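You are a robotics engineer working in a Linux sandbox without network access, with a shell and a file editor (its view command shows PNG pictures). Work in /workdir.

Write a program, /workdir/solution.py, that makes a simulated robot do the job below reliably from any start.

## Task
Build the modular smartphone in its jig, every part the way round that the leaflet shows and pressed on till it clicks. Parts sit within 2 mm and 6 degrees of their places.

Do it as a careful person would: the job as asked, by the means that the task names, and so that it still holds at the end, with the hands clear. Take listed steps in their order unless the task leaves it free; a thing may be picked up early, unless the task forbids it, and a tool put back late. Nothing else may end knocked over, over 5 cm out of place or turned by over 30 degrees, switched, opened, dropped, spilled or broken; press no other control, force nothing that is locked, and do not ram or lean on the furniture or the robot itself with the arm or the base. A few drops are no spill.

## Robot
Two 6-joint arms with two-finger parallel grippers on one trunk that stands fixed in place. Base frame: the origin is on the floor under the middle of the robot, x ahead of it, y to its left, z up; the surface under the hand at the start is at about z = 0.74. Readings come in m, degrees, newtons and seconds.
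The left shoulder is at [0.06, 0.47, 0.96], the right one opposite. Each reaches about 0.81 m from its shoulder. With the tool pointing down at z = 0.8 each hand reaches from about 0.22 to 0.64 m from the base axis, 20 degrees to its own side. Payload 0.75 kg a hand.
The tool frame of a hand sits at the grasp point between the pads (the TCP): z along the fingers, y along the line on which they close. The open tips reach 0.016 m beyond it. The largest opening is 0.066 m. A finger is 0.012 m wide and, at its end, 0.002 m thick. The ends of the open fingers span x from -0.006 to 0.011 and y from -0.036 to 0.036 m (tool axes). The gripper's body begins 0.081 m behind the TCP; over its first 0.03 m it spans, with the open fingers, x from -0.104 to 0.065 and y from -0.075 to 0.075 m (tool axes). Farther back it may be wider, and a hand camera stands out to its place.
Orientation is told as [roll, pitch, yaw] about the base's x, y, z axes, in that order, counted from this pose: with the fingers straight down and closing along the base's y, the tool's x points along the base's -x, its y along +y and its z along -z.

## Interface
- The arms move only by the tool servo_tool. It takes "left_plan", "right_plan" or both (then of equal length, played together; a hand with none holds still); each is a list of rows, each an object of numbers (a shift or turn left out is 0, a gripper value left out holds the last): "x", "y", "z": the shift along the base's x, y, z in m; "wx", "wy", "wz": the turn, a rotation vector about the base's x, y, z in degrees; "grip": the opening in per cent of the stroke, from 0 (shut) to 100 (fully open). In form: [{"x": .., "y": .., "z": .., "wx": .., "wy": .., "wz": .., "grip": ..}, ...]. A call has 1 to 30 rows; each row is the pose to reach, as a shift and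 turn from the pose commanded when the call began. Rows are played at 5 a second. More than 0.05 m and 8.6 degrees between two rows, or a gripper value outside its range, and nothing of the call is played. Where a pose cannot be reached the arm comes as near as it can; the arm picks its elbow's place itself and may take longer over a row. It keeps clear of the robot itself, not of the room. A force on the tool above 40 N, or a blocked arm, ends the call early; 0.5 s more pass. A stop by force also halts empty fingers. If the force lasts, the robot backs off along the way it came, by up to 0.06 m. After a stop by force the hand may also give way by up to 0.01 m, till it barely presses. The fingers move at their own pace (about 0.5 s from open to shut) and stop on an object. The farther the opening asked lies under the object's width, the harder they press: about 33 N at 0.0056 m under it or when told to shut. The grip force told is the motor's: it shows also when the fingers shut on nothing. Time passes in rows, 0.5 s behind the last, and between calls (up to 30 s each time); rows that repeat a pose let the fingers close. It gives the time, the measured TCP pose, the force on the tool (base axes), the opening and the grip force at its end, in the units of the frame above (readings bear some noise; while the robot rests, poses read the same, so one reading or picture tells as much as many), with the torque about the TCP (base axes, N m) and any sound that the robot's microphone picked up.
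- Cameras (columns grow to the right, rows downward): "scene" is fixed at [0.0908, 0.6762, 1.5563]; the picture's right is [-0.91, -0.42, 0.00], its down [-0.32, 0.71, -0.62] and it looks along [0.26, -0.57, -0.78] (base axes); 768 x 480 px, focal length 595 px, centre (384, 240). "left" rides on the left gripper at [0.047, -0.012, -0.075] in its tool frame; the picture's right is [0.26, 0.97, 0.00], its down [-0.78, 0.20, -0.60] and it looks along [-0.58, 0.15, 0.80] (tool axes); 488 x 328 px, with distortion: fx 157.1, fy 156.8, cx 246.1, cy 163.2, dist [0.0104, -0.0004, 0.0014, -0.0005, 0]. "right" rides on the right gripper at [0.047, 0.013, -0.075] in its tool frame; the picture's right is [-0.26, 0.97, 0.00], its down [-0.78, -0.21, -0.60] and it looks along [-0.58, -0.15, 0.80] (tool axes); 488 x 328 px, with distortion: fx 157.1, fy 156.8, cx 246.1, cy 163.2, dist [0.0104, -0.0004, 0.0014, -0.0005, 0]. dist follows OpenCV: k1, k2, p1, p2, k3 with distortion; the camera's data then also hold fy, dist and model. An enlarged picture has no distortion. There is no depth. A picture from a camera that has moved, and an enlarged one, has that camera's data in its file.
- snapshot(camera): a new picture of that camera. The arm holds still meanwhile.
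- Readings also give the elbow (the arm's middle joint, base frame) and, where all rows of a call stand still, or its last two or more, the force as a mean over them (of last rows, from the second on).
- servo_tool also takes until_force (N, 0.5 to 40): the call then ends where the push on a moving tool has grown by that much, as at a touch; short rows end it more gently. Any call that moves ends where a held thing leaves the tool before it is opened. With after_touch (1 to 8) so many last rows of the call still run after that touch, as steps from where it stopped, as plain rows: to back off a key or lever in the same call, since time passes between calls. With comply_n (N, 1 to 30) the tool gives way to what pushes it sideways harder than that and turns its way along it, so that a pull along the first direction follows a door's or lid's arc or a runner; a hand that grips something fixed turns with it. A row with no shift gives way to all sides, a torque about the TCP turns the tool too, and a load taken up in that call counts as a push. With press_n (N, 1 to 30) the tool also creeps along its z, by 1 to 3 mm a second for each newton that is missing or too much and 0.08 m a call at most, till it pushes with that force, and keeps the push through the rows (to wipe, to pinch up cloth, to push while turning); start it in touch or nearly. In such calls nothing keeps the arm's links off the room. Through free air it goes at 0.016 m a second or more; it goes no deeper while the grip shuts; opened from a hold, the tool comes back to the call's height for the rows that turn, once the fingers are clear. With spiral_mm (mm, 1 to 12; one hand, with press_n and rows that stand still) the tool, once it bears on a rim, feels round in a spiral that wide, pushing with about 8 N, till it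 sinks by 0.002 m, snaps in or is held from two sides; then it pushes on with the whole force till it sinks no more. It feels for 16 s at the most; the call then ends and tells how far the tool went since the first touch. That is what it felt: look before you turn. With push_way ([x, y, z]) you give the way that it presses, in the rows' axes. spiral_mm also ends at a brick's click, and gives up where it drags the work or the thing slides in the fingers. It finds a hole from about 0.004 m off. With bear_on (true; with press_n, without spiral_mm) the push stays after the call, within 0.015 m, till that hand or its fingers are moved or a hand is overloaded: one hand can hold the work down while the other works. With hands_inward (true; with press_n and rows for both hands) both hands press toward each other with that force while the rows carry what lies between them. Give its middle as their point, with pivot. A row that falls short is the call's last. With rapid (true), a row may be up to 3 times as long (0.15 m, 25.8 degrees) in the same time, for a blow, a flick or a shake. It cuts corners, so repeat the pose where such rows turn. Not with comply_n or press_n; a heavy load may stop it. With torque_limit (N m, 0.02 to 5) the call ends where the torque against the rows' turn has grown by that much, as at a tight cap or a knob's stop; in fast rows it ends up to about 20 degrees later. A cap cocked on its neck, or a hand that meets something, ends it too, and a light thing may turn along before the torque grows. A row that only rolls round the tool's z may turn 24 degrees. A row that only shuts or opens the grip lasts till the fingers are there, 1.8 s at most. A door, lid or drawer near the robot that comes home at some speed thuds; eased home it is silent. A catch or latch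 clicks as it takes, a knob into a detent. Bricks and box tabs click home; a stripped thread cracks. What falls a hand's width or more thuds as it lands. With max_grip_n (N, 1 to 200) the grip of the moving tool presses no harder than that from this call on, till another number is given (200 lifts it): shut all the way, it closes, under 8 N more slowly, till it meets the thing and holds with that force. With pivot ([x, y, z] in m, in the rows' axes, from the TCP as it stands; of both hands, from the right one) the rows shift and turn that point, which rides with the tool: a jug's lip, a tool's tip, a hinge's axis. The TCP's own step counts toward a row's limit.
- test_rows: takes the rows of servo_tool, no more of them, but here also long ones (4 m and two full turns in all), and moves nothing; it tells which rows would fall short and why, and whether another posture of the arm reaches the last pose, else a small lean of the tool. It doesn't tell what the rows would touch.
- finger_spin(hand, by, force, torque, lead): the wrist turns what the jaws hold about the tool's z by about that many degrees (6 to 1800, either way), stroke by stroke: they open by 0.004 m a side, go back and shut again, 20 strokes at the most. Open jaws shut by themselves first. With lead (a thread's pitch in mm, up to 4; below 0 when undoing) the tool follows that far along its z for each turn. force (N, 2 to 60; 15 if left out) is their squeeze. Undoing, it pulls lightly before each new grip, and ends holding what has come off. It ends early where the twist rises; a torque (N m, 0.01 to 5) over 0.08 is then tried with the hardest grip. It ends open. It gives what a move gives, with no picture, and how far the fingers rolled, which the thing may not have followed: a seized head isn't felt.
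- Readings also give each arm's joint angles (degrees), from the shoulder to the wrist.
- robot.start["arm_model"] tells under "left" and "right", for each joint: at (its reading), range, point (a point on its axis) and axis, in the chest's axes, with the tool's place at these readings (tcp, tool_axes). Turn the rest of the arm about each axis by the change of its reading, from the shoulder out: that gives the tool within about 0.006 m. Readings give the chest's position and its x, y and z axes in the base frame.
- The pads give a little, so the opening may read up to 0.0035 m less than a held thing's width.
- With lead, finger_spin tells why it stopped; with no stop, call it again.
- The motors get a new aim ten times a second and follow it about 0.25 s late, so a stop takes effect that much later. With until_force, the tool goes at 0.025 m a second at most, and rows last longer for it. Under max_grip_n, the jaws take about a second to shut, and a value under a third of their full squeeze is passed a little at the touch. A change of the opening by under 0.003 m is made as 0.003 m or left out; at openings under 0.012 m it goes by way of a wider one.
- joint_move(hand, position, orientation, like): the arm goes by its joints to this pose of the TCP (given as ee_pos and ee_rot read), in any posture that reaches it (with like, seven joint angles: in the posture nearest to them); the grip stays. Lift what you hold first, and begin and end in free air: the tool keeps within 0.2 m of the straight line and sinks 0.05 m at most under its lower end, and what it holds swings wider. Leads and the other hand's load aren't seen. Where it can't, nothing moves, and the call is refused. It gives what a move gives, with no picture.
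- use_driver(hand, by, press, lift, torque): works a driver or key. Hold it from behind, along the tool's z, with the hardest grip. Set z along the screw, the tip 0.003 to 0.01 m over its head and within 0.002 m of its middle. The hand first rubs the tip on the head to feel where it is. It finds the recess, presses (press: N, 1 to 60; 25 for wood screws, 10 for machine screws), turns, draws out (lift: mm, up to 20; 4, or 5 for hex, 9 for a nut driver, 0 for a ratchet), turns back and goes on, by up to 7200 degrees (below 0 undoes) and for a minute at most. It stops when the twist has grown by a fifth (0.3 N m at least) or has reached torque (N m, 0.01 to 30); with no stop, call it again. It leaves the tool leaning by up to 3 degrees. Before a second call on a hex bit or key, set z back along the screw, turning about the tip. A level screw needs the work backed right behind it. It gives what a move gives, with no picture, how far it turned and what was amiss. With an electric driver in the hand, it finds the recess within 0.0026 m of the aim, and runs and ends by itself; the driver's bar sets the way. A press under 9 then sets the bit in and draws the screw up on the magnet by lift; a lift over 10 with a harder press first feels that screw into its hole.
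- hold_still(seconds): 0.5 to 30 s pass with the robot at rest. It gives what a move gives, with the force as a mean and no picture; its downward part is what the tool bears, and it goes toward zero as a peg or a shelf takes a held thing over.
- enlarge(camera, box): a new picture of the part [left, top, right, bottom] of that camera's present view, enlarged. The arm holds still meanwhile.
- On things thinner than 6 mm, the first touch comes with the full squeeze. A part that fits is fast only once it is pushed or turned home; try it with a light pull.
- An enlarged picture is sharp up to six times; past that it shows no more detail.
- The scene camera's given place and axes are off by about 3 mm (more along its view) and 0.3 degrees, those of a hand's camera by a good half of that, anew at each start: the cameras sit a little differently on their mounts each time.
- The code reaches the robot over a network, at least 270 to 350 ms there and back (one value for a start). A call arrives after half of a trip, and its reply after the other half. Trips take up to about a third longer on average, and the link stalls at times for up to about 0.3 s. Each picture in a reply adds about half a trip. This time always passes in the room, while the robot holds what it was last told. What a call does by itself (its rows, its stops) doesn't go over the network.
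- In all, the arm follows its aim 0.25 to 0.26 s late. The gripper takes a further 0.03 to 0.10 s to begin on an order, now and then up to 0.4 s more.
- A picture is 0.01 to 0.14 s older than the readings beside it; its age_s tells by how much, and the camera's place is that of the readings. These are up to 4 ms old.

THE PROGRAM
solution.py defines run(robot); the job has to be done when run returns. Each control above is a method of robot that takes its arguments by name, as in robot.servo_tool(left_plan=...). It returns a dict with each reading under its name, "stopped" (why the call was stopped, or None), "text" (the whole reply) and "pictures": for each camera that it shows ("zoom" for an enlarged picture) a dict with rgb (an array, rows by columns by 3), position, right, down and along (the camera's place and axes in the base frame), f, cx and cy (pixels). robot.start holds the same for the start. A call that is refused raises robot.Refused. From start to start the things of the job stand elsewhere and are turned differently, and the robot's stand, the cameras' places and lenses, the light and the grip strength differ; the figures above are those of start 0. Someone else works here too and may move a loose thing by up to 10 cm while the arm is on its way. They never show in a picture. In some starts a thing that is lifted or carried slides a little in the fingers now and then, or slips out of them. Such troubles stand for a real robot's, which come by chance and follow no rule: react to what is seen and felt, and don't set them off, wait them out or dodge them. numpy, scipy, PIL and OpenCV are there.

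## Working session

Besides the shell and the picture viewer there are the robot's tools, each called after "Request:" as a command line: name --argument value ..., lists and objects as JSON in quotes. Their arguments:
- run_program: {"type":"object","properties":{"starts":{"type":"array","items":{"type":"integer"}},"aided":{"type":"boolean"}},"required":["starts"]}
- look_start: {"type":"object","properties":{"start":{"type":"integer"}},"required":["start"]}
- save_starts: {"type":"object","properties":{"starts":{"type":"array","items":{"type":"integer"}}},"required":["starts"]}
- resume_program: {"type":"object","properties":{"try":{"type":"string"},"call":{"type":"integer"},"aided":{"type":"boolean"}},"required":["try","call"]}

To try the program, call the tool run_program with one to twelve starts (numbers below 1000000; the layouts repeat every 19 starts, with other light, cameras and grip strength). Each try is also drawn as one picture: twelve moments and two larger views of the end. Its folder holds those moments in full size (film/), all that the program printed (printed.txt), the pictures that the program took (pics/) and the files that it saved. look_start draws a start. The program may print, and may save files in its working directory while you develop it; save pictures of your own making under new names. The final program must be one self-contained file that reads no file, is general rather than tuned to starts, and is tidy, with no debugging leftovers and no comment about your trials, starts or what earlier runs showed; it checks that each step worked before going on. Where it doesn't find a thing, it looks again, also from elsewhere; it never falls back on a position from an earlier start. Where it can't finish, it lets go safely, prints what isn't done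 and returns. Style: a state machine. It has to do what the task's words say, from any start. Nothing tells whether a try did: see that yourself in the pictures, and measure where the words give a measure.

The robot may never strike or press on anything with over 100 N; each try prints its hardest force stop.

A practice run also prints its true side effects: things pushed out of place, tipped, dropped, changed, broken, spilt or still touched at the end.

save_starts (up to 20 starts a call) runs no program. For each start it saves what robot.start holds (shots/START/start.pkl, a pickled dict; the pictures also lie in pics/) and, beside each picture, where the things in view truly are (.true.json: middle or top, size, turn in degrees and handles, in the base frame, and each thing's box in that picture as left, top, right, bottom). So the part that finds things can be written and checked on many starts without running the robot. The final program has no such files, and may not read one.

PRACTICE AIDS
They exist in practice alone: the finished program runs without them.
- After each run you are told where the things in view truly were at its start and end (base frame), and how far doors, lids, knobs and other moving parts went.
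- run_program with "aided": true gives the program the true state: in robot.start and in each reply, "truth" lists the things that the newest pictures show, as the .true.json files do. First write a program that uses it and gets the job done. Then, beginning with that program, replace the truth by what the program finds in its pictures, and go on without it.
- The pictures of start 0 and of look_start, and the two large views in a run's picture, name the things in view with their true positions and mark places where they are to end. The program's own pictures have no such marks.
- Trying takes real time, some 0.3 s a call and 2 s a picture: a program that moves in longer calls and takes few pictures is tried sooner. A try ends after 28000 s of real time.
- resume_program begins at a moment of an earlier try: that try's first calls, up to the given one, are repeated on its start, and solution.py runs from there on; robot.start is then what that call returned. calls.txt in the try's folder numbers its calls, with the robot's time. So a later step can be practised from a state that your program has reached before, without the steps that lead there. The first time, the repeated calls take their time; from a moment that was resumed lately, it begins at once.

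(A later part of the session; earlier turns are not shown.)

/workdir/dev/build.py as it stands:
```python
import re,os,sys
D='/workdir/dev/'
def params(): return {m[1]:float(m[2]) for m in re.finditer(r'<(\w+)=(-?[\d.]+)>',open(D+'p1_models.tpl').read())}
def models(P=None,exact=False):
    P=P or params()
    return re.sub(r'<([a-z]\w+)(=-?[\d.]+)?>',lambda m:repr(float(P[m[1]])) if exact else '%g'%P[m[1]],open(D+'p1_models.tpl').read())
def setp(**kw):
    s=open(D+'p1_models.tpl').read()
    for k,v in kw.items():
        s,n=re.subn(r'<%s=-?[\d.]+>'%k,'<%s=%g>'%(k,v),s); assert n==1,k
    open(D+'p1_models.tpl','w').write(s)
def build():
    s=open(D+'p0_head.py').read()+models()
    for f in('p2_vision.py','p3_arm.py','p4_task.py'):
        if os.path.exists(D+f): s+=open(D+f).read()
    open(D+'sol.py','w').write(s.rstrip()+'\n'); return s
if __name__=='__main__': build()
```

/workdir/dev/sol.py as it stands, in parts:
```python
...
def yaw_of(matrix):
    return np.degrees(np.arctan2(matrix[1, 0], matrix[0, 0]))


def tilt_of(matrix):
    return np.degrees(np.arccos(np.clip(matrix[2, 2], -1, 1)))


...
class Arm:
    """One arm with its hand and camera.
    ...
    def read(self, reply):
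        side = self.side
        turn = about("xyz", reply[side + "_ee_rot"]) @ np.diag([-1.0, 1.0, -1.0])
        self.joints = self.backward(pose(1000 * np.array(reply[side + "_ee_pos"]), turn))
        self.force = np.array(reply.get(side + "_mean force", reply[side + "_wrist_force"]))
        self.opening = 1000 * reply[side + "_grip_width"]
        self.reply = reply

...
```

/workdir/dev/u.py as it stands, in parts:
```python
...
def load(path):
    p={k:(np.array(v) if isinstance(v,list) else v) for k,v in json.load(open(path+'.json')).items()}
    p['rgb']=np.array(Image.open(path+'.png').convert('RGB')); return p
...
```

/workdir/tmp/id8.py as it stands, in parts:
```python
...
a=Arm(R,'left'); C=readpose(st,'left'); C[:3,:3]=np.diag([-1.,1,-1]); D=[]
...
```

```bash
cd /workdir; cat dev/v.py tmp/fv.py tmp/id7.py tmp/reach2.py dev/calib.py; ls runs; cat runs/019_start3/log.txt | head -120 | cut -c1-220
```

```text
import sys; sys.path.insert(0,'/workdir/dev')
import build; build.build()
from sol import *
import pickle,glob,json,time
from u import load,save
np.set_printoptions(precision=2,suppress=True,linewidth=200)
TN={'slim black battery':'battery','green logic board':'logic board','blue socket board':'socket board','large silver camera':'silver camera','gold camera':'gold camera','small red camera':'red camera','grey earpiece':'earpiece','black speaker box':'speaker','white card reader':'card reader','purple headphone module':'headphone module','copper vibration module':'vibration module','chip shield':'chip shield','amber flex strip':'flex strip','orange back shell':'back shell','black lens bezel':'lens bezel','smartphone frame':'jig'}
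def truth(things):
    return {TN[t['name']]:flat(t['centre'][0]*1e3,t['centre'][1]*1e3,t['foot_top_z'][0]*1e3+(FLOOR_HEIGHT-14 if 'frame' in t['name'] else 0),t['yaw']) for t in things if t['name'] in TN}
def readpose(r,h): return pose(1e3*np.array(r[h+'_ee_pos']),Rotation.from_euler('xyz',r[h+'_ee_rot'],degrees=True).as_matrix()@np.diag([-1.,1,-1]))
def overlay(p,bodies,others=[],z=2,gamma=.8):
    im=cv2.resize((255*(p.rgb/255)**gamma).astype(np.uint8),None,fx=z,fy=z,interpolation=cv2.INTER_CUBIC)
    e=Edges(p,bodies,others)
    if len(e.points):
        o,c=e.find(p,e.points,2)
        for q,a,b in zip(p.project(e.points)[0],o,c):
            cv2.circle(im,tuple(np.round(((q+.5)*z-.5)*16).astype(int).tolist()),14,(0,255,0) if abs(a)<1 and b>.3 else (255,0,0),-1,cv2.LINE_AA,4)
    return im
def render(p,bodies):
    W,H=p.size; uv=np.dstack(np.meshgrid(np.arange(W),np.arange(H))).reshape(-1,2).astype(float)
    return Cast(p,uv,bodies).colour.reshape(H,W,3)
def tile(ims,cols,name='a'):
    h=max(i.shape[0] for i in ims);w=max(i.shape[1] for i in ims)
    M=np.zeros((h*((len(ims)+cols-1)//cols),w*cols,3),np.uint8)
    for k,i in enumerate(ims): M[k//cols*h:k//cols*h+i.shape[0],k%cols*w:k%cols*w+i.shape[1]]=i
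    save(M,name)
# usage: fv.py run cols zoom fitnumbers...
import sys; sys.path.insert(0,'/workdir/dev')
from v import *
def fits(run): return pickle.load(open(glob.glob(f'/workdir/runs/{run}*/fits.pkl')[0],'rb'))
def bodies(l): return [Body(n,T,FINGERS[1 if f else -1] if n=='finger' else None) for n,T,f in l]
def views(F):
    out=[]
    for p,b,o in F['views']:
        q=p.moved(p.pose); q.rgb=p.rgb.astype(np.float32); out.append((q,bodies(b),bodies(o)))
    return out
if __name__=='__main__':
    FF=fits(sys.argv[1]); ims=[]
    for i in sys.argv[4:]:
        F=FF[int(i)]
        for p,b,o in views(F):
            im=overlay(p,[x.moved(F['motion']@x.pose) for x in b],o,z=float(sys.argv[3])*488/p.size[0])
            cv2.putText(im,'%s @%d %.2f'%(i,F['n'],F['score']),(4,16),0,.55,(255,0,255),2); ims.append(im)
    tile(ims,int(sys.argv[2]))
import sys; sys.path.insert(0,'dev')
from v import *
st,log=pickle.load(open(glob.glob(f'runs/{sys.argv[1]}*/log.pkl')[0],'rb'))
class R: start=st
h=sys.argv[2]
a=Arm(R,h); C=readpose(st,h); C[:3,:3]=np.diag([-1.,1,-1]); d0=a.joints
rng=[tuple(map(int,s.split('-'))) for s in sys.argv[3:]]
for n,name,k,r in log:
    if name!='servo_tool' or h+'_plan' not in k: continue
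    l=k[h+'_plan'][-1]
    C=pose(C[:3,3]+1e3*np.array([l[c] for c in 'xyz']),Rotation.from_rotvec([l[c] for c in('wx','wy','wz')],degrees=True).as_matrix()@C[:3,:3])
    q0=a.joints; a.read(r); q=a.joints; dr=a.backward(C)
    if any(x<=n<=y for x,y in rng): print(n,len(k[h+'_plan']),'daim',dr-d0,'dq',q-q0,'aim-q',dr-q,'Fz %.1f'%a.force[2])
    d0=dr
import sys; sys.path.insert(0,'dev')
from v import *
LL=pickle.load(open('tmp/layouts.pkl','rb'))
SH={'L':np.array([60,470,960.]),'R':np.array([60,-470,960.])}
PL={**POCKETS,'chip shield':(-45,-17),'flex strip':(9.5,3.8),'back shell':(6,0),'lens bezel':(-52,22)}
def dist(h,P,ax,t):
    d=np.array([np.sin(np.radians(t)),0,np.cos(np.radians(t))]) if ax=='y' else np.array([0,np.sin(np.radians(t)),np.cos(np.radians(t))])
    return np.linalg.norm(apply(P,d*215.7+[0,0,2])-SH[h])
D=float(sys.argv[1])
print('      '+' '.join(n[:9].ljust(9) for n in PL))
for s,T in LL.items():
    row=[]
    for n,(x,y) in PL.items():
        A=T[n] if n in T else None; B=T['jig']@flat(x,y,0)
        best=[]
        for h in SH:
            for ax in ('y',) if n=='flex strip' else 'xy':
                for t in sorted(range(-60,61),key=abs):
                    if max(dist(h,A,ax,t),dist(h,B,ax,t))<D: best.append((abs(t),h,ax)); break
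        def need(P): 
            return min([(abs(t),h) for h in SH for ax in 'xy' for t in range(-60,61) if dist(h,P,ax,t)<D])
        b=min(best) if best else (99,'-','-')
        row.append(('%d%s%s'%b+('' if b[0]<12 else '/%d%s%d%s'%(*need(A),*need(B)))).ljust(9) if b[0] else ('.'+b[1]).ljust(9))
    print('%2d'%s,'%d,%d'%tuple(T['jig'][:2,3]//10),' '.join(row))
"""joint fit of template parameters. group = dict(views=[(picture,[(shape,pose)],others)], frame, doubt, M)"""
from v import *
import sol
def shapes(P):
    ns={}; exec(open('/workdir/dev/p0_head.py').read()+build.models(P,True),ns)
    S=dict(ns['SHAPES']); S['f-1']=ns['FINGERS'][-1]; S['f1']=ns['FINGERS'][1]; return S
def ends(solids):
    ss=[s for s in solids if not s.vague]
    return np.vstack([s.corners[s.edges[:,0]] for s in ss]),np.vstack([s.corners[s.edges[:,1]] for s in ss])
def calibrate(groups,names,reaches=(4,3,2,2),sigma=1.0,write=True):
    P=build.params(); P0=dict(P)
    for reach in reaches:
        S=shapes(P); E0={k:ends(v) for k,v in S.items()}; dE=[]
        for n in names:
            S2=shapes({**P,n:P[n]+.01}); dE.append({k:[(a-b)/.01 for a,b in zip(ends(v),E0[k])] for k,v in S2.items()})
        N=len(names); H=np.eye(N)/sigma**2; g=np.array([P0[n]-P[n] for n in names])/sigma**2; sc=[]
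        for G in groups:
            mk=lambda:[(p,[Body(k,G['M']@T,S[k]) for k,T in bs],ot) for p,bs,ot in G['views']]
            fit=Fit(mk(),G['M']@G['frame'],G['doubt'],(reach,)); G['M']=fit.motion@G['M']; sc.append(fit.score); G['score']=fit.score
            A=[];B=[];r=[];w=[]
            for p,bodies,ot in mk():
                e=Edges(p,bodies,ot)
                if not len(e.points): continue
                o,c=e.find(p,e.points,reach); gw=e.slopes(p,e.points,np.eye(4))[:,:3]
                J=np.zeros((len(o),N))
                for j in range(N):
                    a,b=[np.vstack([dE[j][b.name][i]@b.pose[:3,:3].T for b in bodies]) for i in(0,1)]
                    J[:,j]=np.sum(gw*(a[e.edge]*(1-e.share[:,None])+b[e.edge]*e.share[:,None]),1)
                A.append(e.slopes(p,e.points,G['M']@G['frame']));B.append(J);r.append(o);w.append(c/(1+(o/(.6*reach))**2)**2)
            A,B,r,w=np.vstack(A),np.vstack(B),np.concatenate(r),np.concatenate(w)
            Haa=A.T@(w[:,None]*A)+np.diag(1/np.array(G['doubt'],float)**2);Hab=A.T@(w[:,None]*B);K=np.linalg.solve(Haa,Hab)
            H+=B.T@(w[:,None]*B)-Hab.T@K; g+=B.T@(w*r)-K.T@(A.T@(w*r))
        d=np.linalg.solve(H,g)
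        for n,x in zip(names,d): P[n]+=x
        print('reach',reach,'score %.3f min %.3f'%(np.mean(sc),np.min(sc)))
    sd=np.sqrt(np.diag(np.linalg.inv(H)))
    print(', '.join('%s %g>%.2f(%.2f)'%(n,P0[n],P[n],s) for n,s in zip(names,sd)))
    if write: build.setp(**{n:round(P[n],2) for n in names})
    return shapes(P)
CAMS={'left':pose((47.09,-11.61,-75.3),Rotation.from_matrix([[0.25608,-0.77672,-0.57544],[0.96665,0.20483,0.1537],[-0.00152,-0.59561,0.80327]]).as_matrix())}
def tagged(run):
    st,log=pickle.load(open(glob.glob(f'/workdir/runs/{run}*/log.pkl')[0],'rb')); out=[]; last=st
    for n,k,r,t in log:
        if 'left_ee_pos' in r: last=r
        if 'tag' in k:
            h=k['camera']; out.append((k['tag'],h,Picture(r['pictures']['zoom']),readpose(last,h),last[h+'_grip_width']*1e3))
    return st,out
002_start1
003_start16
004_start16
005_start14
006_start3
007_start3
008_start27
008_start3
009_start27
009_start3
010_start3
011_start3
012_start3
013_start3
014_start3
015_start3
016_start3
017_start3
018_start3
019_start3
   fit#0 @3 ['finger', 'finger'] score 0.89 n 138 [ 1.03 -0.16  1.44 -0.02  0.    0.05] sd [0.03 0.03 0.09]
   fit#1 @4 ['jig'] score 0.94 n 1147 [ 0.57 -0.11  2.01 -3.56 -0.42 -0.87] sd [0.05 0.04 0.11]
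   fit#2 @6 ['jig'] score 0.96 n 1266 [-0.51  0.83 -0.45  0.18  0.   -2.13] sd [0.03 0.05 0.11]
===== logic board
   fit#3 @8 ['left board', 'logic board'] score 0.91 n 590 [ 1.02 -1.22 -1.17 -0.14  0.2   1.92] sd [0.06 0.05 0.12]
11 settled in 3 t 21.1 [ 0.35  0.11 -1.39  0.39 -0.39 -0.54] F [ 3.73 -0.86 -2.3 ] open 38.0  []
   fit#4 @12 ['logic board'] score 0.87 n 652 [ 0.01 -0.   -0.17 -0.   -0.    0.08] sd [0.02 0.04 0.09]
15 settled in 3 t 26.1 [-0.53 -0.46  0.51  0.28 -0.1  -0.34] F [ 1.76 -0.31 -2.39] open 38.0  []
16 closed t 27.6 [-0.84 -0.32  0.8   0.35  0.02 -0.24] F [-1.98  0.29  0.36] open 22.7  []
held [-0.9   0.09  0.8   0.35  0.07 -0.24]
17 lifted t 29.1  F [-0.8 -0.1 -3.3] open 22.7  []
   fit#5 @18 ['logic board'] score 0.92 n 612 [ 0.05 -0.38  0.38 -0.69  0.1  -0.09] sd [0.03 0.06 0.11]
held [-0.53  0.05  0.42  0.24  0.76 -0.15]
   fit#6 @20 ['jig'] score 0.87 n 1157 [ 0.31 -0.38 -1.51  0.12  0.13 -0.01] sd [0.03 0.04 0.07]
22 settled in 2 t 36.1 [ 0.35 -0.18  0.49  0.04  0.08  0.09] F [ 0.24 -0.48  1.24] open 22.7  []
   fit#7 @23 ['jig'] score 0.94 n 1021 [-0.17 -0.17  0.07  0.04 -0.02 -0.02] sd [0.02 0.03 0.07]
24 landed t 39.1 [-0.67  0.87  1.45 -0.15 -0.17  0.02] F [ 1.01 -0.58  4.5 ] open 22.7  []
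25 up t 40.6 [ 0.22  0.47  6.16 -0.53 -0.47 -0.06] F [ 3.97 -2.97 -2.32] open 22.7  []
26 landed t 43.1 [-0.09  0.18  1.39 -0.85 -0.46  0.11] F [ 0.02 -0.16  6.03] open 22.7  []
   fit#8 @27 ['jig'] score 0.91 n 1166 [-0.03  0.09 -0.07 -0.04  0.01 -0.01] sd [0.01 0.02 0.06]
   fit#9 @28 ['logic board'] score 0.64 n 703 [ 0.01 -0.53  0.54  1.07  0.2  -0.1 ] sd [0.03 0.06 0.12]
held [ 0.01  0.04 -0.12  0.05 -0.3  -0.05]
28 now t 43.1 [-0.66  0.07  1.85 -0.68 -1.53  0.02] F [ 0.02 -0.16  6.03] open 22.7  []
29 opened t 45.8 [-1.07  0.72  1.25 -0.58 -1.43 -0.08] F [ 2.23 -1.47  2.53] open 26.9  []
   fit#10 @31 ['jig'] score 0.87 n 1318 [-0.07  0.59  0.75  0.04 -0.13 -0.  ] sd [0.02 0.03 0.06]
   fit#11 @31 ['logic board'] score 0.85 n 436 [-0.26 -0.94  2.96 -0.08  0.52  0.51] sd [0.06 0.13 0.25]
37 settled in 5 t 56.6 [ 0.42  0.43  0.01  0.28 -0.34 -0.38] F [ 1.52 -1.2  -2.02] open 0.0  []
38 landed t 59.1 [ 0.53 -1.06  1.41 -0.13 -0.33 -0.27] F [-2.89  0.73  6.23] open 0.0  []
39 press 3 t 60.5 [ 0.85 -1.09  1.33 -0.13 -0.43 -0.38] F [-1.56  0.2   8.65] open 0.0  []
40 press 6 t 62.0 [ 0.87 -1.21  1.25 -0.14 -0.52 -0.38] F [-0.64 -1.02 13.03] open 0.0  []
41 press 9 t 63.5 [ 0.77 -1.21  1.25 -0.14 -0.52 -0.38] F [-0.26 -0.17 15.55] open 0.0  []
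42 press 12 t 64.9 [ 0.65 -1.23  1.24 -0.23 -0.52 -0.38] F [ 0.97 -1.05 17.71] open 0.0  []
43 press 15 t 66.3 [ 0.65 -1.13  1.14 -0.23 -0.52 -0.38] F [ 1.28 -1.49 19.15] open 0.0  []
44 press 18 t 67.8 [ 0.74 -1.33  0.65 -0.23 -0.52 -0.39] F [ 0.82 -1.81 21.47] open 0.0  ['heard: snap']
45 press 21 t 69.2 [ 0.64 -1.33  0.65 -0.23 -0.52 -0.39] F [ 0.89 -1.74 23.7 ] open 0.0  []
46 press 24 t 70.7 [ 0.76 -1.22  0.65 -0.14 -0.52 -0.39] F [ 0.28 -1.21 26.01] open 0.0  []
47 press 27 t 72.2 [ 0.86 -1.22  0.55 -0.14 -0.52 -0.39] F [ 1.49 -2.38 31.46] open 0.0  []
48 eased t 73.4 [ 0.53 -1.5   0.63 -0.14 -0.43 -0.28] F [-2.1  0.4  4.4] open 0.0  []
50 clear t 76.1  F [ 1.6  -1.71 -0.61] open 40.0  []
   fit#12 @51 ['jig'] score 0.92 n 1511 [-0.02 -0.27 -0.02  0.07  0.02 -0.  ] sd [0.02 0.03 0.06]
   fit#13 @51 ['logic board'] score 0.85 n 440 [ 0.06 -0.59  1.16 -1.09  0.06 -0.17] sd [0.05 0.11 0.22]
===== gold camera
   fit#14 @53 ['left board', 'socket board'] score 0.92 n 398 [-1.25  0.46 -0.03  0.07 -0.01 -0.01] sd [0.07 0.1  0.08]
56 settled in 3 t 86.9 [-0.77  1.91  0.01  0.04  0.06  0.24] F [-0.76  0.35  1.37] open 26.0  []
   fit#15 @57 ['gold camera'] score 0.72 n 303 [-0.08 -0.9  -0.16 -0.   -0.    1.28] sd [0.08 0.03 0.19]
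59 settled in 2 t 90.4 [ 0.64  0.39 -0.59  0.    0.07  0.01] F [-0.08  0.49  1.5 ] open 26.0  []
60 closed t 92.4 [ 0.66  0.46 -0.67  0.04 -0.02 -0.3 ] F [ 0.03 -0.3   0.14] open 10.8  []
held [ 0.27  0.76 -0.67 -0.03  0.03 -0.3 ]
61 lifted t 93.8  F [ 0.2  0.  -2.7] open 10.8  []
   fit#16 @62 ['gold camera'] score 0.90 n 233 [-0.15  0.67  0.27  0.02 -1.64 -0.3 ] sd [0.08 0.06 0.16]
held [ 0.07  0.09 -0.94 -0.    1.66  0.  ]
   fit#17 @64 ['jig', 'logic board'] score 0.83 n 1060 [ 0.42  0.33 -0.39  0.21  0.02  0.13] sd [0.06 0.04 0.11]
65 settled in 1 t 99.8 [-1.38  1.03 -0.89  0.32  0.15 -0.  ] F [ 1.07 -0.36  1.32] open 10.8  []
   fit#18 @66 ['jig', 'logic board'] score 0.74 n 1160 [ 0.04  0.34 -0.42  0.26  0.06  0.01] sd [0.03 0.03 0.07]
67 landed t 102.9 [-0.4  -0.26  1.34 -0.04  0.23  0.08] F [-1.32  1.23  4.36] open 10.8  []
   fit#19 @68 ['jig', 'logic board'] score 0.76 n 1173 [ 0.14  0.06 -0.04  0.14  0.06  0.06] sd [0.03 0.03 0.07]
   fit#20 @69 ['gold camera'] score 0.91 n 236 [ 0.07  0.02  0.09  0.02 -0.37 -0.04] sd [0.1  0.06 0.16]
held [ 0.13  0.08 -1.02  0.02  2.03  0.04]
69 now t 102.9 [-0.32 -0.19  1.39 -0.35  0.34  0.11] F [-1.32  1.23  4.36] open 10.8  []
70 opened t 105.7 [-0.66  0.18  1.15 -0.25  0.54  0.22] F [-2.07  1.41  0.54] open 14.8  []
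   fit#21 @72 ['jig', 'logic board'] score 0.72 n 1602 [-0.07 -0.78 -0.01  0.05  0.05 -0.03] sd [0.02 0.01 0.04]
   fit#22 @72 ['gold camera'] score 1.00 n 143 [-0.48 -0.12  1.16  0.94 -0.73 -0.58] sd [0.18 0.09 0.32]
76 settled in 3 t 113.5 [-0.31 -0.4   0.25  0.19 -0.45 -0.53] F [ 0.88 -0.65  0.09] open 0.0  []
77 landed t 115.9 [-0.13  0.38  0.79  0.27 -0.54 -0.55] F [-0.83  0.52  4.6 ] open 0.0  []
78 press 3 t 117.4 [ 0.07  0.38  0.59  0.27 -0.54 -0.55] F [-0.18 -0.21  7.07] open 0.0  []
79 press 6 t 118.8 [ 0.16  0.36  0.39  0.17 -0.54 -0.45] F [-1.21  0.27 11.19] open 0.0  []
80 press 9 t 120.3 [ 0.34  0.56 -0.7   0.17 -0.54 -0.46] F [ 0.55 -0.7  15.42] open 0.0  ['heard: snap']
81 press 12 t 121.9 [ 0.35  0.62 -0.68  0.07 -0.63 -0.47] F [ 1.27 -1.86 17.3 ] open 0.0  []
82 press 15 t 123.3 [ 0.37  0.7  -0.66  0.06 -0.73 -0.47] F [ 2.59 -2.11 19.09] open 0.0  []
83 press 18 t 124.8 [ 0.37  0.7  -0.66  0.06 -0.73 -0.47] F [ 0.4   0.09 22.3 ] open 0.0  []
84 press 21 t 126.3 [ 0.35  0.72 -0.78  0.07 -0.63 -0.47] F [-0.17  0.25 23.32] open 0.0  []
85 press 24 t 127.7 [ 0.36  0.84 -0.68  0.16 -0.64 -0.46] F [-0.5   0.32 24.18] open 0.0  []
86 press 27 t 129.2 [ 0.36  0.84 -0.78  0.16 -0.64 -0.46] F [ 0.62 -0.72 27.42] open 0.0  []
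87 press 30 t 130.7 [ 0.36  0.84 -0.78  0.16 -0.64 -0.46] F [ 1.29 -1.04 30.18] open 0.0  []
88 eased t 131.9 [ 0.14  0.66 -0.5   0.17 -0.54 -0.46] F [ 0.3 -0.7  5.5] open 0.0  []
90 clear t 134.7  F [ 0.51 -0.4  -0.37] open 40.0  []
   fit#23 @91 ['jig', 'logic board'] score 0.77 n 1972 [-0.22  0.91  0.13 -0.    0.11 -0.07] sd [0.02 0.02 0.05]
   fit#24 @91 ['gold camera'] score 0.89 n 179 [-0.07 -0.09 -0.03 -1.32 -1.1  -0.19] sd [0.23 0.06 0.39]
===== earpiece
   fit#25 @93 ['left board', 'socket board'] score 0.92 n 430 [-0.21  0.58  0.83 -0.16 -0.12 -0.05] sd [0.06 0.17 0.14]
95 settled in 2 t 142.2 [0.1  0.28 1.85 0.27 0.34 0.23] F [ 0.49 -0.03 -2.47] open 30.0  []
   fit#26 @96 ['earpiece'] score 0.93 n 260 [ 0.23  0.27 -0.32 -0.   -0.    0.01] sd [0.07 0.02 0.17]
98 settled in 2 t 145.7 [-0.15  0.25  0.66  0.19  0.46  0.27] F [-0.25 -0.04 -2.27] open 30.0  []
99 closed t 147.2 [-0.25  0.35  0.86  0.19  0.46  0.27] F [-1.78 -0.28  0.22] open 14.8  []
held [ 0.41 -0.15  0.86  0.4   0.3   0.27]
100 lifted t 148.6  F [-0.3 -1.1 -2.3] open 14.8  []
   fit#27 @101 ['earpiece'] score 0.99 n 154 [-0.35 -0.36  0.26 -0.49 -1.15  0.1 ] sd [0.1  0.07 0.21]
held [ 0.03  0.19  0.6  -0.1   1.45  0.17]
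   fit#28 @103 ['jig', 'logic board'] score 0.87 n 1760 [ 0.17 -0.26 -0.56  0.05 -0.   -0.03] sd [0.03 0.04 0.07]
105 settled in 2 t 155.4 [-0.4  -0.04 -0.59  0.01  0.29 -0.29] F [ 2.   -0.8   0.21] open 14.8  []
   fit#29 @106 ['jig', 'logic board'] score 0.80 n 2183 [-0.12  0.02  0.14  0.06 -0.03  0.08] sd [0.01 0.02 0.04]
107 landed t 158.6 [-0.8   0.76  1.34  0.06  0.07 -0.55] F [ 2.07 -1.56  2.25] open 14.8  []
   fit#30 @108 ['jig', 'logic board'] score 0.81 n 2130 [ 0.01  0.33 -0.18 -0.    0.02  0.03] sd [0.01 0.02 0.04]
   fit#31 @109 ['earpiece'] score 0.98 n 190 [ 0.12 -0.01  0.07 -0.36 -2.14  0.18] sd [0.1  0.07 0.19]
held [ 0.09  0.19  0.54 -0.46  3.58 -0.  ]
109 now t 158.6 [-0.47  0.74  1.22 -2.05  0.44 -0.34] F [ 2.07 -1.56  2.25] open 14.8  []
110 opened t 161.3 [-1.3   1.57 -0.18 -1.96  0.54 -0.24] F [ 3.72 -2.27  1.8 ] open 18.9  []
   fit#32 @112 ['jig', 'logic board'] score 0.86 n 2288 [ 0.06 -0.57  0.28  0.01  0.08 -0.03] sd [0.01 0.02 0.04]
   fit#33 @112 ['earpiece'] score 0.21 n 70 [ 0.45  1.   -3.59 -5.35  1.29 -1.73] sd [0.42 0.23 1.06]
114 settled in 1 t 166.3 [-0.8  -0.81 -0.48  0.08 -0.1  -0.38] F [-0.09 -0.47  1.61] open 0.0  []
115 landed t 168.7 [-0.22 -0.06  1.35  0.04 -0.68 -0.61] F [0.87 0.07 7.89] open 0.0  []
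116 press 3 t 170.2 [-0.32 -0.06  1.35  0.04 -0.68 -0.61] F [0.05 0.62 9.58] open 0.0  []
117 press 6 t 171.7 [-0.21  0.06  1.34  0.14 -0.69 -0.61] F [-0.36  1.05 12.87] open 0.0  []
118 press 9 t 173.2 [-0.21  0.06  1.34  0.14 -0.69 -0.61] F [ 0.87 -0.29 15.08] open 0.0  []
119 press 12 t 174.6 [-0.21  0.06  1.34  0.14 -0.69 -0.61] F [ 1.09 -0.87 17.98] open 0.0  []
120 press 15 t 176.1 [-0.22  0.1   1.32  0.24 -0.59 -0.61] F [-0.13  0.38 20.63] open 0.0  []
121 press 18 t 177.6 [-0.12  0.1   1.32  0.24 -0.59 -0.61] F [ 0.97  0.29 25.64] open 0.0  []
122 press 21 t 179.0 [-0.12  0.2   1.32  0.24 -0.59 -0.61] F [ 0.68 -0.36 29.48] open 0.0  []
123 eased t 180.3 [-0.25 -0.1   1.3   0.15 -0.49 -0.51] F [-2.4  2.  11.7] open 0.0  []
125 clear t 183.0  F [ 3.08 -2.   -0.91] open 40.0  []
   fit#34 @126 ['jig', 'logic board'] score 0.88 n 2302 [-0.09  0.28  0.16  0.07  0.1   0.02] sd [0.01 0.02 0.03]
   fit#35 @126 ['earpiece'] score 0.45 n 101 [ 0.6   0.12 -1.84 -1.39  1.96  0.19] sd [0.33 0.18 0.71]
===== chip shield
   fit#36 @128 ['left board', 'socket board'] score 0.87 n 161 [-1.49 -1.46  0.92 -0.01  0.04 -0.03] sd [0.1  0.12 0.19]
131 settled in 3 t 192.8 [ 0.51 -0.9  -1.25 -0.09 -0.79  0.5 ] F [ 3.39  0.54 -2.14] open 32.0  []
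   fit#37 @132 ['chip shield'] score 0.73 n 246 [ 0.5  -0.25 -0.46 -0.    0.    0.47] sd [0.02 0.06 0.15]
135 settled in 3 t 197.8 [ 0.88  0.27  0.38 -0.02 -0.86 -0.01] F [ 2.91  0.35 -2.52] open 32.0  []
136 closed t 199.3 [ 0.16 -0.3   0.54 -0.27 -0.61  0.01] F [-0.57 -0.15  0.49] open 16.8  []
held [ 0.08  0.34  0.53 -0.42  0.52  0.01]
137 lifted t 200.7  F [ 0.  -0.3 -2.3] open 16.8  []
```

View /workdir/start0/pics/000_scene.png

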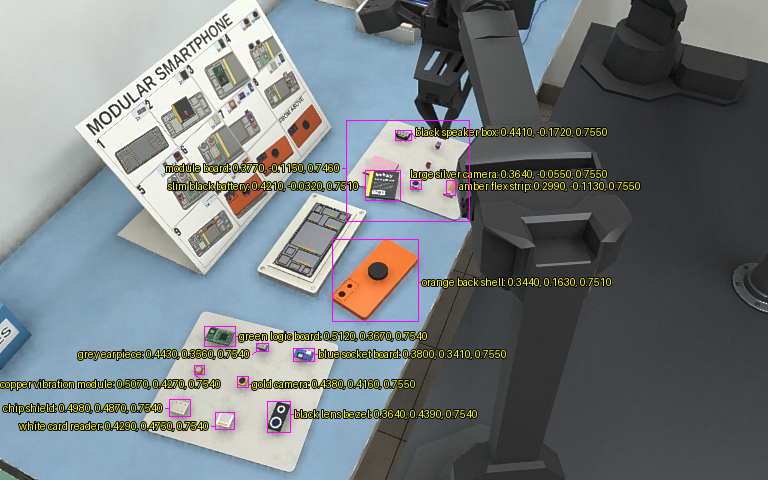

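```bash
cd /workdir; python tmp/reach2.py 595; python - <<'E'
import sys; sys.path.insert(0,'dev')
from v import *
LL=pickle.load(open('tmp/layouts.pkl','rb'))
for s,T in LL.items():
    print(s,' '.join('%s(%d,%d,%d|%d,t%d)'%(n[:6],*T[n][:3,3],yaw_of(T[n]),tilt_of(T[n])) for n in ('jig','left board','right board','battery','back shell') if n in T))
E
ls shots/0 shots/0/pics; python -c "
import json;d=json.load(open('/workdir/shots/0/pics/000_scene.true.json'));print(json.dumps(d)[:1500])"
```

```text
      battery   logic boa silver ca gold came earpiece  red camer vibration headphone socket bo card read speaker   chip shie flex stri back shel lens beze
 0 47,14 7Lx       .L        4Ly       .L        .L        20Ly/0R0L .L        40Ly/0R0L .L        .L        36Ry/0R0L .L        11Ly      .L        .L       
 1 47,24 99--/0R0L .L        .L        .L        .L        .L        .L        3Ly       .L        .L        15Ly/0R0L .L        .L        .L        .L       
 2 37,24 .L        .L        .L        .L        .L        .L        .L        .L        .L        .L        2Ly       .L        .L        .L        .L       
 3 42,14 41Ry/0R0L .L        .L        .L        .L        2Ly       .L        19Ly/0R0L .L        .L        23Ry/0R0L .L        .L        .L        .L       
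 4 47,19 .L        .L        6Ly       .L        .L        23Ly/0R0L .L        45Ly/0R0L .L        .L        58Ry/0R0L .L        9Ly       .L        .L       
 5 42,24 99--/0R0L .L        .L        .L        .L        .L        .L        .L        .L        .L        .L        .L        .L        .L        .L       
 6 42,4 11Ry      .L        34Ry/0R0L .L        .L        24Ry/0R0L 2Lx       .R        6Ly       5Ly       .R        .L        9Ry       .L        .L       
 7 47,4 99--/0R1L .L        54Lx/0R0L .L        .L        37Ry/0R0L 12Ly/0L0R 12Ry/0R12R 18Ly/0L5R 18Ly/0L17R 7Ry       .L        21Ry/0R5L 3Lx       .L       
 8 52,4 99--/0R14L .L        48Ly/0R5L 10Lx      .L        60Ry/0R0L 26Ly/0L13R 27Rx/0R27R 34Ly/0L19R 35Lx/0L33R 21Ry/0R21R .L        39Ry/0R18L 16Lx/0L16L 7Lx      
 9 42,14 13Lx/13L0L .L        .L        .L        .L        8Ly       .L        26Ly/0R0L .L        .L        23Ry/0R0L .L        .L        .L        .L       
10 42,24 8Ly       .L        .L        .L        .L        .L        .L        .L        .L        .L        9Ly       .L        .L        .L        .L       
11 47,19 47Ly/0R0L .L        1Lx       .L        .L        17Ly/0R0L .L        36Ly/0R0L .L        .L        57Ly/0R0L .L        8Ly       .L        .L       
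12 42,14 99--/19R0L .L        .L        .L        .L        11Ly      .L        27Ry/0R0L .L        .L        23Ry/0R0L .L        7Ly       .L        .L       
13 42,4 11Ry      .L        22Ly/0R0L .L        .L        24Ry/0R0L 2Lx       .R        6Ly       5Ly       .R        .L        9Ry       .L        .L       
14 47,9 99--/0R0L .L        25Ly/0R0L .L        .L        46Ly/0R0L .L        26Ry/0R11L 5Lx       4Lx       21Ry/0R0L .L        36Ly/0R0L .L        .L       
15 37,14 29Ry/0R0L .L        .L        .L        .L        14Ly/0R0L .L        16Ry/0R0L .L        .L        14Ry/0R0L .L        9Ly       .L        .L       
16 47,24 99--/9R0L .L        .L        .L        .L        8Ly       .L        25Ly/0R0L .L        .L        39Ly/8R0L .L        .L        .L        .L       
17 42,9 25Ry/0R0L .L        25Ly/0R0L .L        .L        41Ry/0R0L .L        13Ry/0R0L .L        .L        10Ry      .L        23Ry/0R0L .L        .L       
18 37,24 37Lx/15R0L .L        .L        .L        .L        .L        .L        .L        .L        .L        9Ly       .L        .L        .L        .L       
0 jig(473,140,757|-89,t0) left b(438,416,740|-80,t0) right (377,-115,740|-91,t0) batter(421,-32,740|-166,t0) back s(344,163,740|-102,t0)
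1 jig(473,240,757|-89,t0) left b(453,516,740|-71,t0) right (373,11,740|-88,t0) batter(397,-167,740|169,t0) back s(322,262,740|-83,t0)
2 jig(373,240,757|-89,t0) left b(320,513,740|-114,t0) right (297,0,740|-82,t0) batter(403,24,740|-23,t0) back s(237,221,740|112,t0)
3 jig(423,140,757|-89,t0) left b(366,416,740|-75,t0) right (338,-68,740|-85,t0) batter(300,-275,740|-71,t0) back s(300,146,740|-73,t0)
4 jig(473,190,757|-89,t0) left b(404,459,740|-72,t0) right (463,-60,740|-91,t0) batter(578,306,740|-172,t0) back s(327,182,740|-112,t0)
5 jig(423,240,757|-89,t0) left b(429,440,740|-93,t0) right (338,41,740|-93,t0) batter(485,-179,740|-124,t0) back s(250,267,740|-92,t0)
6 jig(423,40,757|-89,t0) left b(345,303,740|-99,t0) right (400,-206,740|-94,t0) batter(505,-199,740|10,t0) back s(321,24,740|-82,t0)
7 jig(473,40,757|-89,t0) left b(377,263,740|-87,t0) right (438,-202,740|-112,t0) batter(541,-216,740|72,t0) back s(360,62,740|-94,t0)
8 jig(523,40,757|-89,t0) left b(513,283,740|-85,t0) right (476,-172,740|-92,t0) batter(577,-361,740|75,t0) back s(376,34,740|-111,t0)
9 jig(423,140,757|-89,t0) left b(399,422,740|-57,t0) right (370,-74,740|-101,t0) batter(497,1,745|34,t0) back s(307,144,740|-102,t0)
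10 jig(423,240,757|-89,t0) left b(368,487,740|-93,t0) right (337,8,740|-90,t0) batter(293,-106,740|101,t0) back s(270,251,740|-94,t0)
11 jig(473,190,757|-89,t0) left b(384,459,740|-82,t0) right (438,-64,740|-83,t0) batter(387,-200,740|-70,t0) back s(322,235,740|-109,t0)
12 jig(423,140,757|-89,t0) left b(373,381,740|-114,t0) right (369,-85,740|-76,t0) batter(605,-91,740|28,t0) back s(287,134,740|-95,t0)
13 jig(423,40,757|-89,t0) left b(403,322,740|-83,t0) right (374,-186,740|-87,t0) batter(277,-368,740|92,t0) back s(267,33,740|-103,t0)
14 jig(473,90,757|-89,t0) left b(465,314,740|-101,t0) right (405,-183,740|-83,t0) batter(500,-155,740|58,t0) back s(346,61,740|-99,t0)
15 jig(373,140,757|-89,t0) left b(314,363,740|-87,t0) right (353,-106,740|-83,t0) batter(409,-233,740|116,t0) back s(235,110,740|-109,t0)
16 jig(473,240,757|-89,t0) left b(448,470,740|-77,t0) right (450,-18,740|-79,t0) batter(581,-128,740|-115,t0) back s(311,228,740|-103,t0)
17 jig(423,90,757|-89,t0) left b(411,339,740|-79,t0) right (381,-185,740|-92,t0) batter(468,-167,752|68,t0) back s(266,56,740|106,t0)
18 jig(373,240,757|-89,t0) left b(314,473,740|-88,t0) right (332,0,740|-85,t0) batter(551,-51,740|-119,t0) back s(224,236,740|76,t0)
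shots/0:
pics
start.pkl

shots/0/pics:
000_left.json
000_left.png
000_left.true.json
000_right.json
000_right.png
000_right.true.json
000_scene.json
000_scene.png
000_scene.true.json
{"time_s": 0.0, "things": [{"name": "slim black battery", "centre": [0.421, -0.032, 0.751], "size": [0.056, 0.06, 0.006], "yaw": -166.0, "tilt": 13, "foot_top_z": [0.74, 0.762], "box": [365, 170, 400, 200]}, {"name": "green logic board", "centre": [0.512, 0.367, 0.754], "size": [0.024, 0.04, 0.005], "yaw": -81.0, "tilt": 0, "foot_top_z": [0.752, 0.757], "box": [204, 326, 235, 346]}, {"name": "blue socket board", "centre": [0.38, 0.341, 0.755], "size": [0.015, 0.028, 0.006], "yaw": -81.0, "tilt": 0, "foot_top_z": [0.752, 0.758], "box": [293, 348, 314, 361]}, {"name": "large silver camera", "centre": [0.364, -0.055, 0.755], "size": [0.015, 0.015, 0.007], "yaw": -91.0, "tilt": 0, "foot_top_z": [0.752, 0.759], "box": [410, 180, 421, 189]}, {"name": "gold camera", "centre": [0.438, 0.416, 0.755], "size": [0.012, 0.012, 0.006], "yaw": -81.0, "tilt": 0, "foot_top_z": [0.752, 0.758], "box": [237, 376, 248, 387]}, {"name": "small red camera", "centre": [0.362, -0.115, 0.755], "size": [0.009, 0.009, 0.006], "yaw": -91.0, "tilt": 0, "foot_top_z": [0.752, 0.758]}, {"name": "grey earpiece", "centre": [0.443, 0.356, 0.754], "size": [0.008, 0.016, 0.005], "yaw": -81.0, "tilt": 0, "foot_top_z": [0.752, 0.757], "box": [256, 343, 268, 351]}, {"name": "black speaker box", "centre": [0.441, -0.172, 0.755], "size": [0.018, 0.028, 0.006], "yaw": -91.0, "tilt": 0, "foot_top_z": [0.752, 0.757], "box": [395, 130, 411, 140]}, {"name": "white card reader", "centre": [0.429, 0.475, 0.754], "size": [0.01
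```

```bash
cd /workdir; cat > tmp/j1.py <<'E'
import sys; sys.path.insert(0,'dev')
from v import *
st,log=pickle.load(open(glob.glob(f'runs/{sys.argv[1]}*/log.pkl')[0],'rb'))
class R: start=st
h='left'; a=Arm(R,h); D=[]
for n,name,k,r in log:
    if name!='servo_tool': continue
    a.read(r); j=np.array(r[h+'_joint angles'])[[0,1,3,4,5,6]]
    D.append(np.r_[a.joints,j])
D=np.array(D)
for i in range(6):
    s=np.sign(np.corrcoef(D[:,i],D[:,6+i])[0,1]); d=D[:,i]-s*D[:,6+i]
    print(i,s,'mean %.3f sd %.3f'%(d.mean(),d.std()),'range',D[:,i].min().round(1),D[:,i].max().round(1))
print(log[20][3]['text']); print(log[20][3].keys())
E
python tmp/j1.py 019; cat tmp/id8.py | head -40
```

```text
0 -1.0 mean -0.016 sd 0.033 range -50.2 5.2
1 1.0 mean 11.212 sd 0.047 range 19.1 61.8
2 1.0 mean -11.151 sd 0.064 range 52.3 120.8
3 -1.0 mean 0.038 sd 0.050 range -5.3 0.1
4 1.0 mean -0.071 sd 0.073 range 32.3 95.2
5 -1.0 mean -0.088 sd 0.059 range -132.2 -7.7
time: 34.6
left_ee_pos: [0.4168, 0.1887, 0.785]
left_ee_rot: [-0.3, 2.7, 1.3]
left_wrist_force: [-0.7, -0.1, 1.7]
left_mean force: [-0.66, -0.12, 1.02]
left_wrist_torque: [-0.04, -0.04, -0.04]
left_grip_width: 0.0227
left_grasp_force: 31.9
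left_joint angles: [37.4, 35.8, 0.0, 92.0, 2.4, 54.2, 37.2]
left_elbow: [0.238, 0.334, 1.168]
right_ee_pos: [0.3011, -0.4185, 1.0212]
right_ee_rot: [0.9, 0.5, 0.0]
right_wrist_force: [1.7, 0.5, 0.1]
right_mean force: [0.8, 0.29, 0.0]
right_wrist_torque: [-0.02, 0.02, -0.06]
right_grip_width: 0.066
right_grasp_force: 0.1
right_joint angles: [11.3, -20.6, 0.0, 118.4, 1.0, 82.5, 11.1]
right_elbow: [0.0111, -0.48, 1.262]
left joints allow a turn about the tool's z of: [210.0, -130.0]
chest position: [0.0001, -0.0, 0.9601]
chest axes: [[1.0, 0.0, 0.0], [0.0, 1.0, 0.0], [0.0, 0.0, 1.0]]
dict_keys(['stopped', 'text', 'time', 'left_ee_pos', 'left_ee_rot', 'left_wrist_force', 'left_mean force', 'left_wrist_torque', 'left_grip_width', 'left_grasp_force', 'left_joint angles', 'left_elbow', 'right_ee_pos', 'right_ee_rot', 'right_wrist_force', 'right_mean force', 'right_wrist_torque', 'right_grip_width', 'right_grasp_force', 'right_joint angles', 'right_elbow', "left joints allow a turn about the tool's z of", 'chest position', 'chest axes', 'truth'])
import sys; sys.path.insert(0,'dev')
from v import *
st,log=pickle.load(open(glob.glob(f'runs/{sys.argv[1]}*/log.pkl')[0],'rb'))
class R: start=st
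a=Arm(R,'left'); C=readpose(st,'left'); C[:3,:3]=np.diag([-1.,1,-1]); D=[]
for n,name,k,r in log:
    if name!='servo_tool' or 'left_plan' not in k: continue
    l=k['left_plan'][-1]
    C=pose(C[:3,3]+1e3*np.array([l[c] for c in 'xyz']),Rotation.from_rotvec([l[c] for c in('wx','wy','wz')],degrees=True).as_matrix()@C[:3,:3])
    q0=a.joints; a.read(r); q=a.joints; D.append(np.r_[n,q-q0,a.backward(C)-q,a.force])
D=np.array(D); im=np.full((6*170,1500,3),255,np.uint8)
for j in range(6):
    y0=j*170+85; c=np.median(D[:,7+j])
    for g in np.arange(-3,3.1,.5):
        y=int(y0-(g-c)*60)
        if abs(y-y0)<80: cv2.line(im,(0,y),(1500,y),(220,220,220)); cv2.putText(im,'%.1f'%g,(0,y),0,.4,(0,0,0))
    for d in D:
        col=(255,0,0) if d[1+j]>.1 else (0,0,255) if d[1+j]<-.1 else (150,150,150)
        cv2.circle(im,(int(40+d[0]*1450/D[-1,0]),int(y0-(d[7+j]-c)*60)),3,col,-1)
save(im,'a')
```

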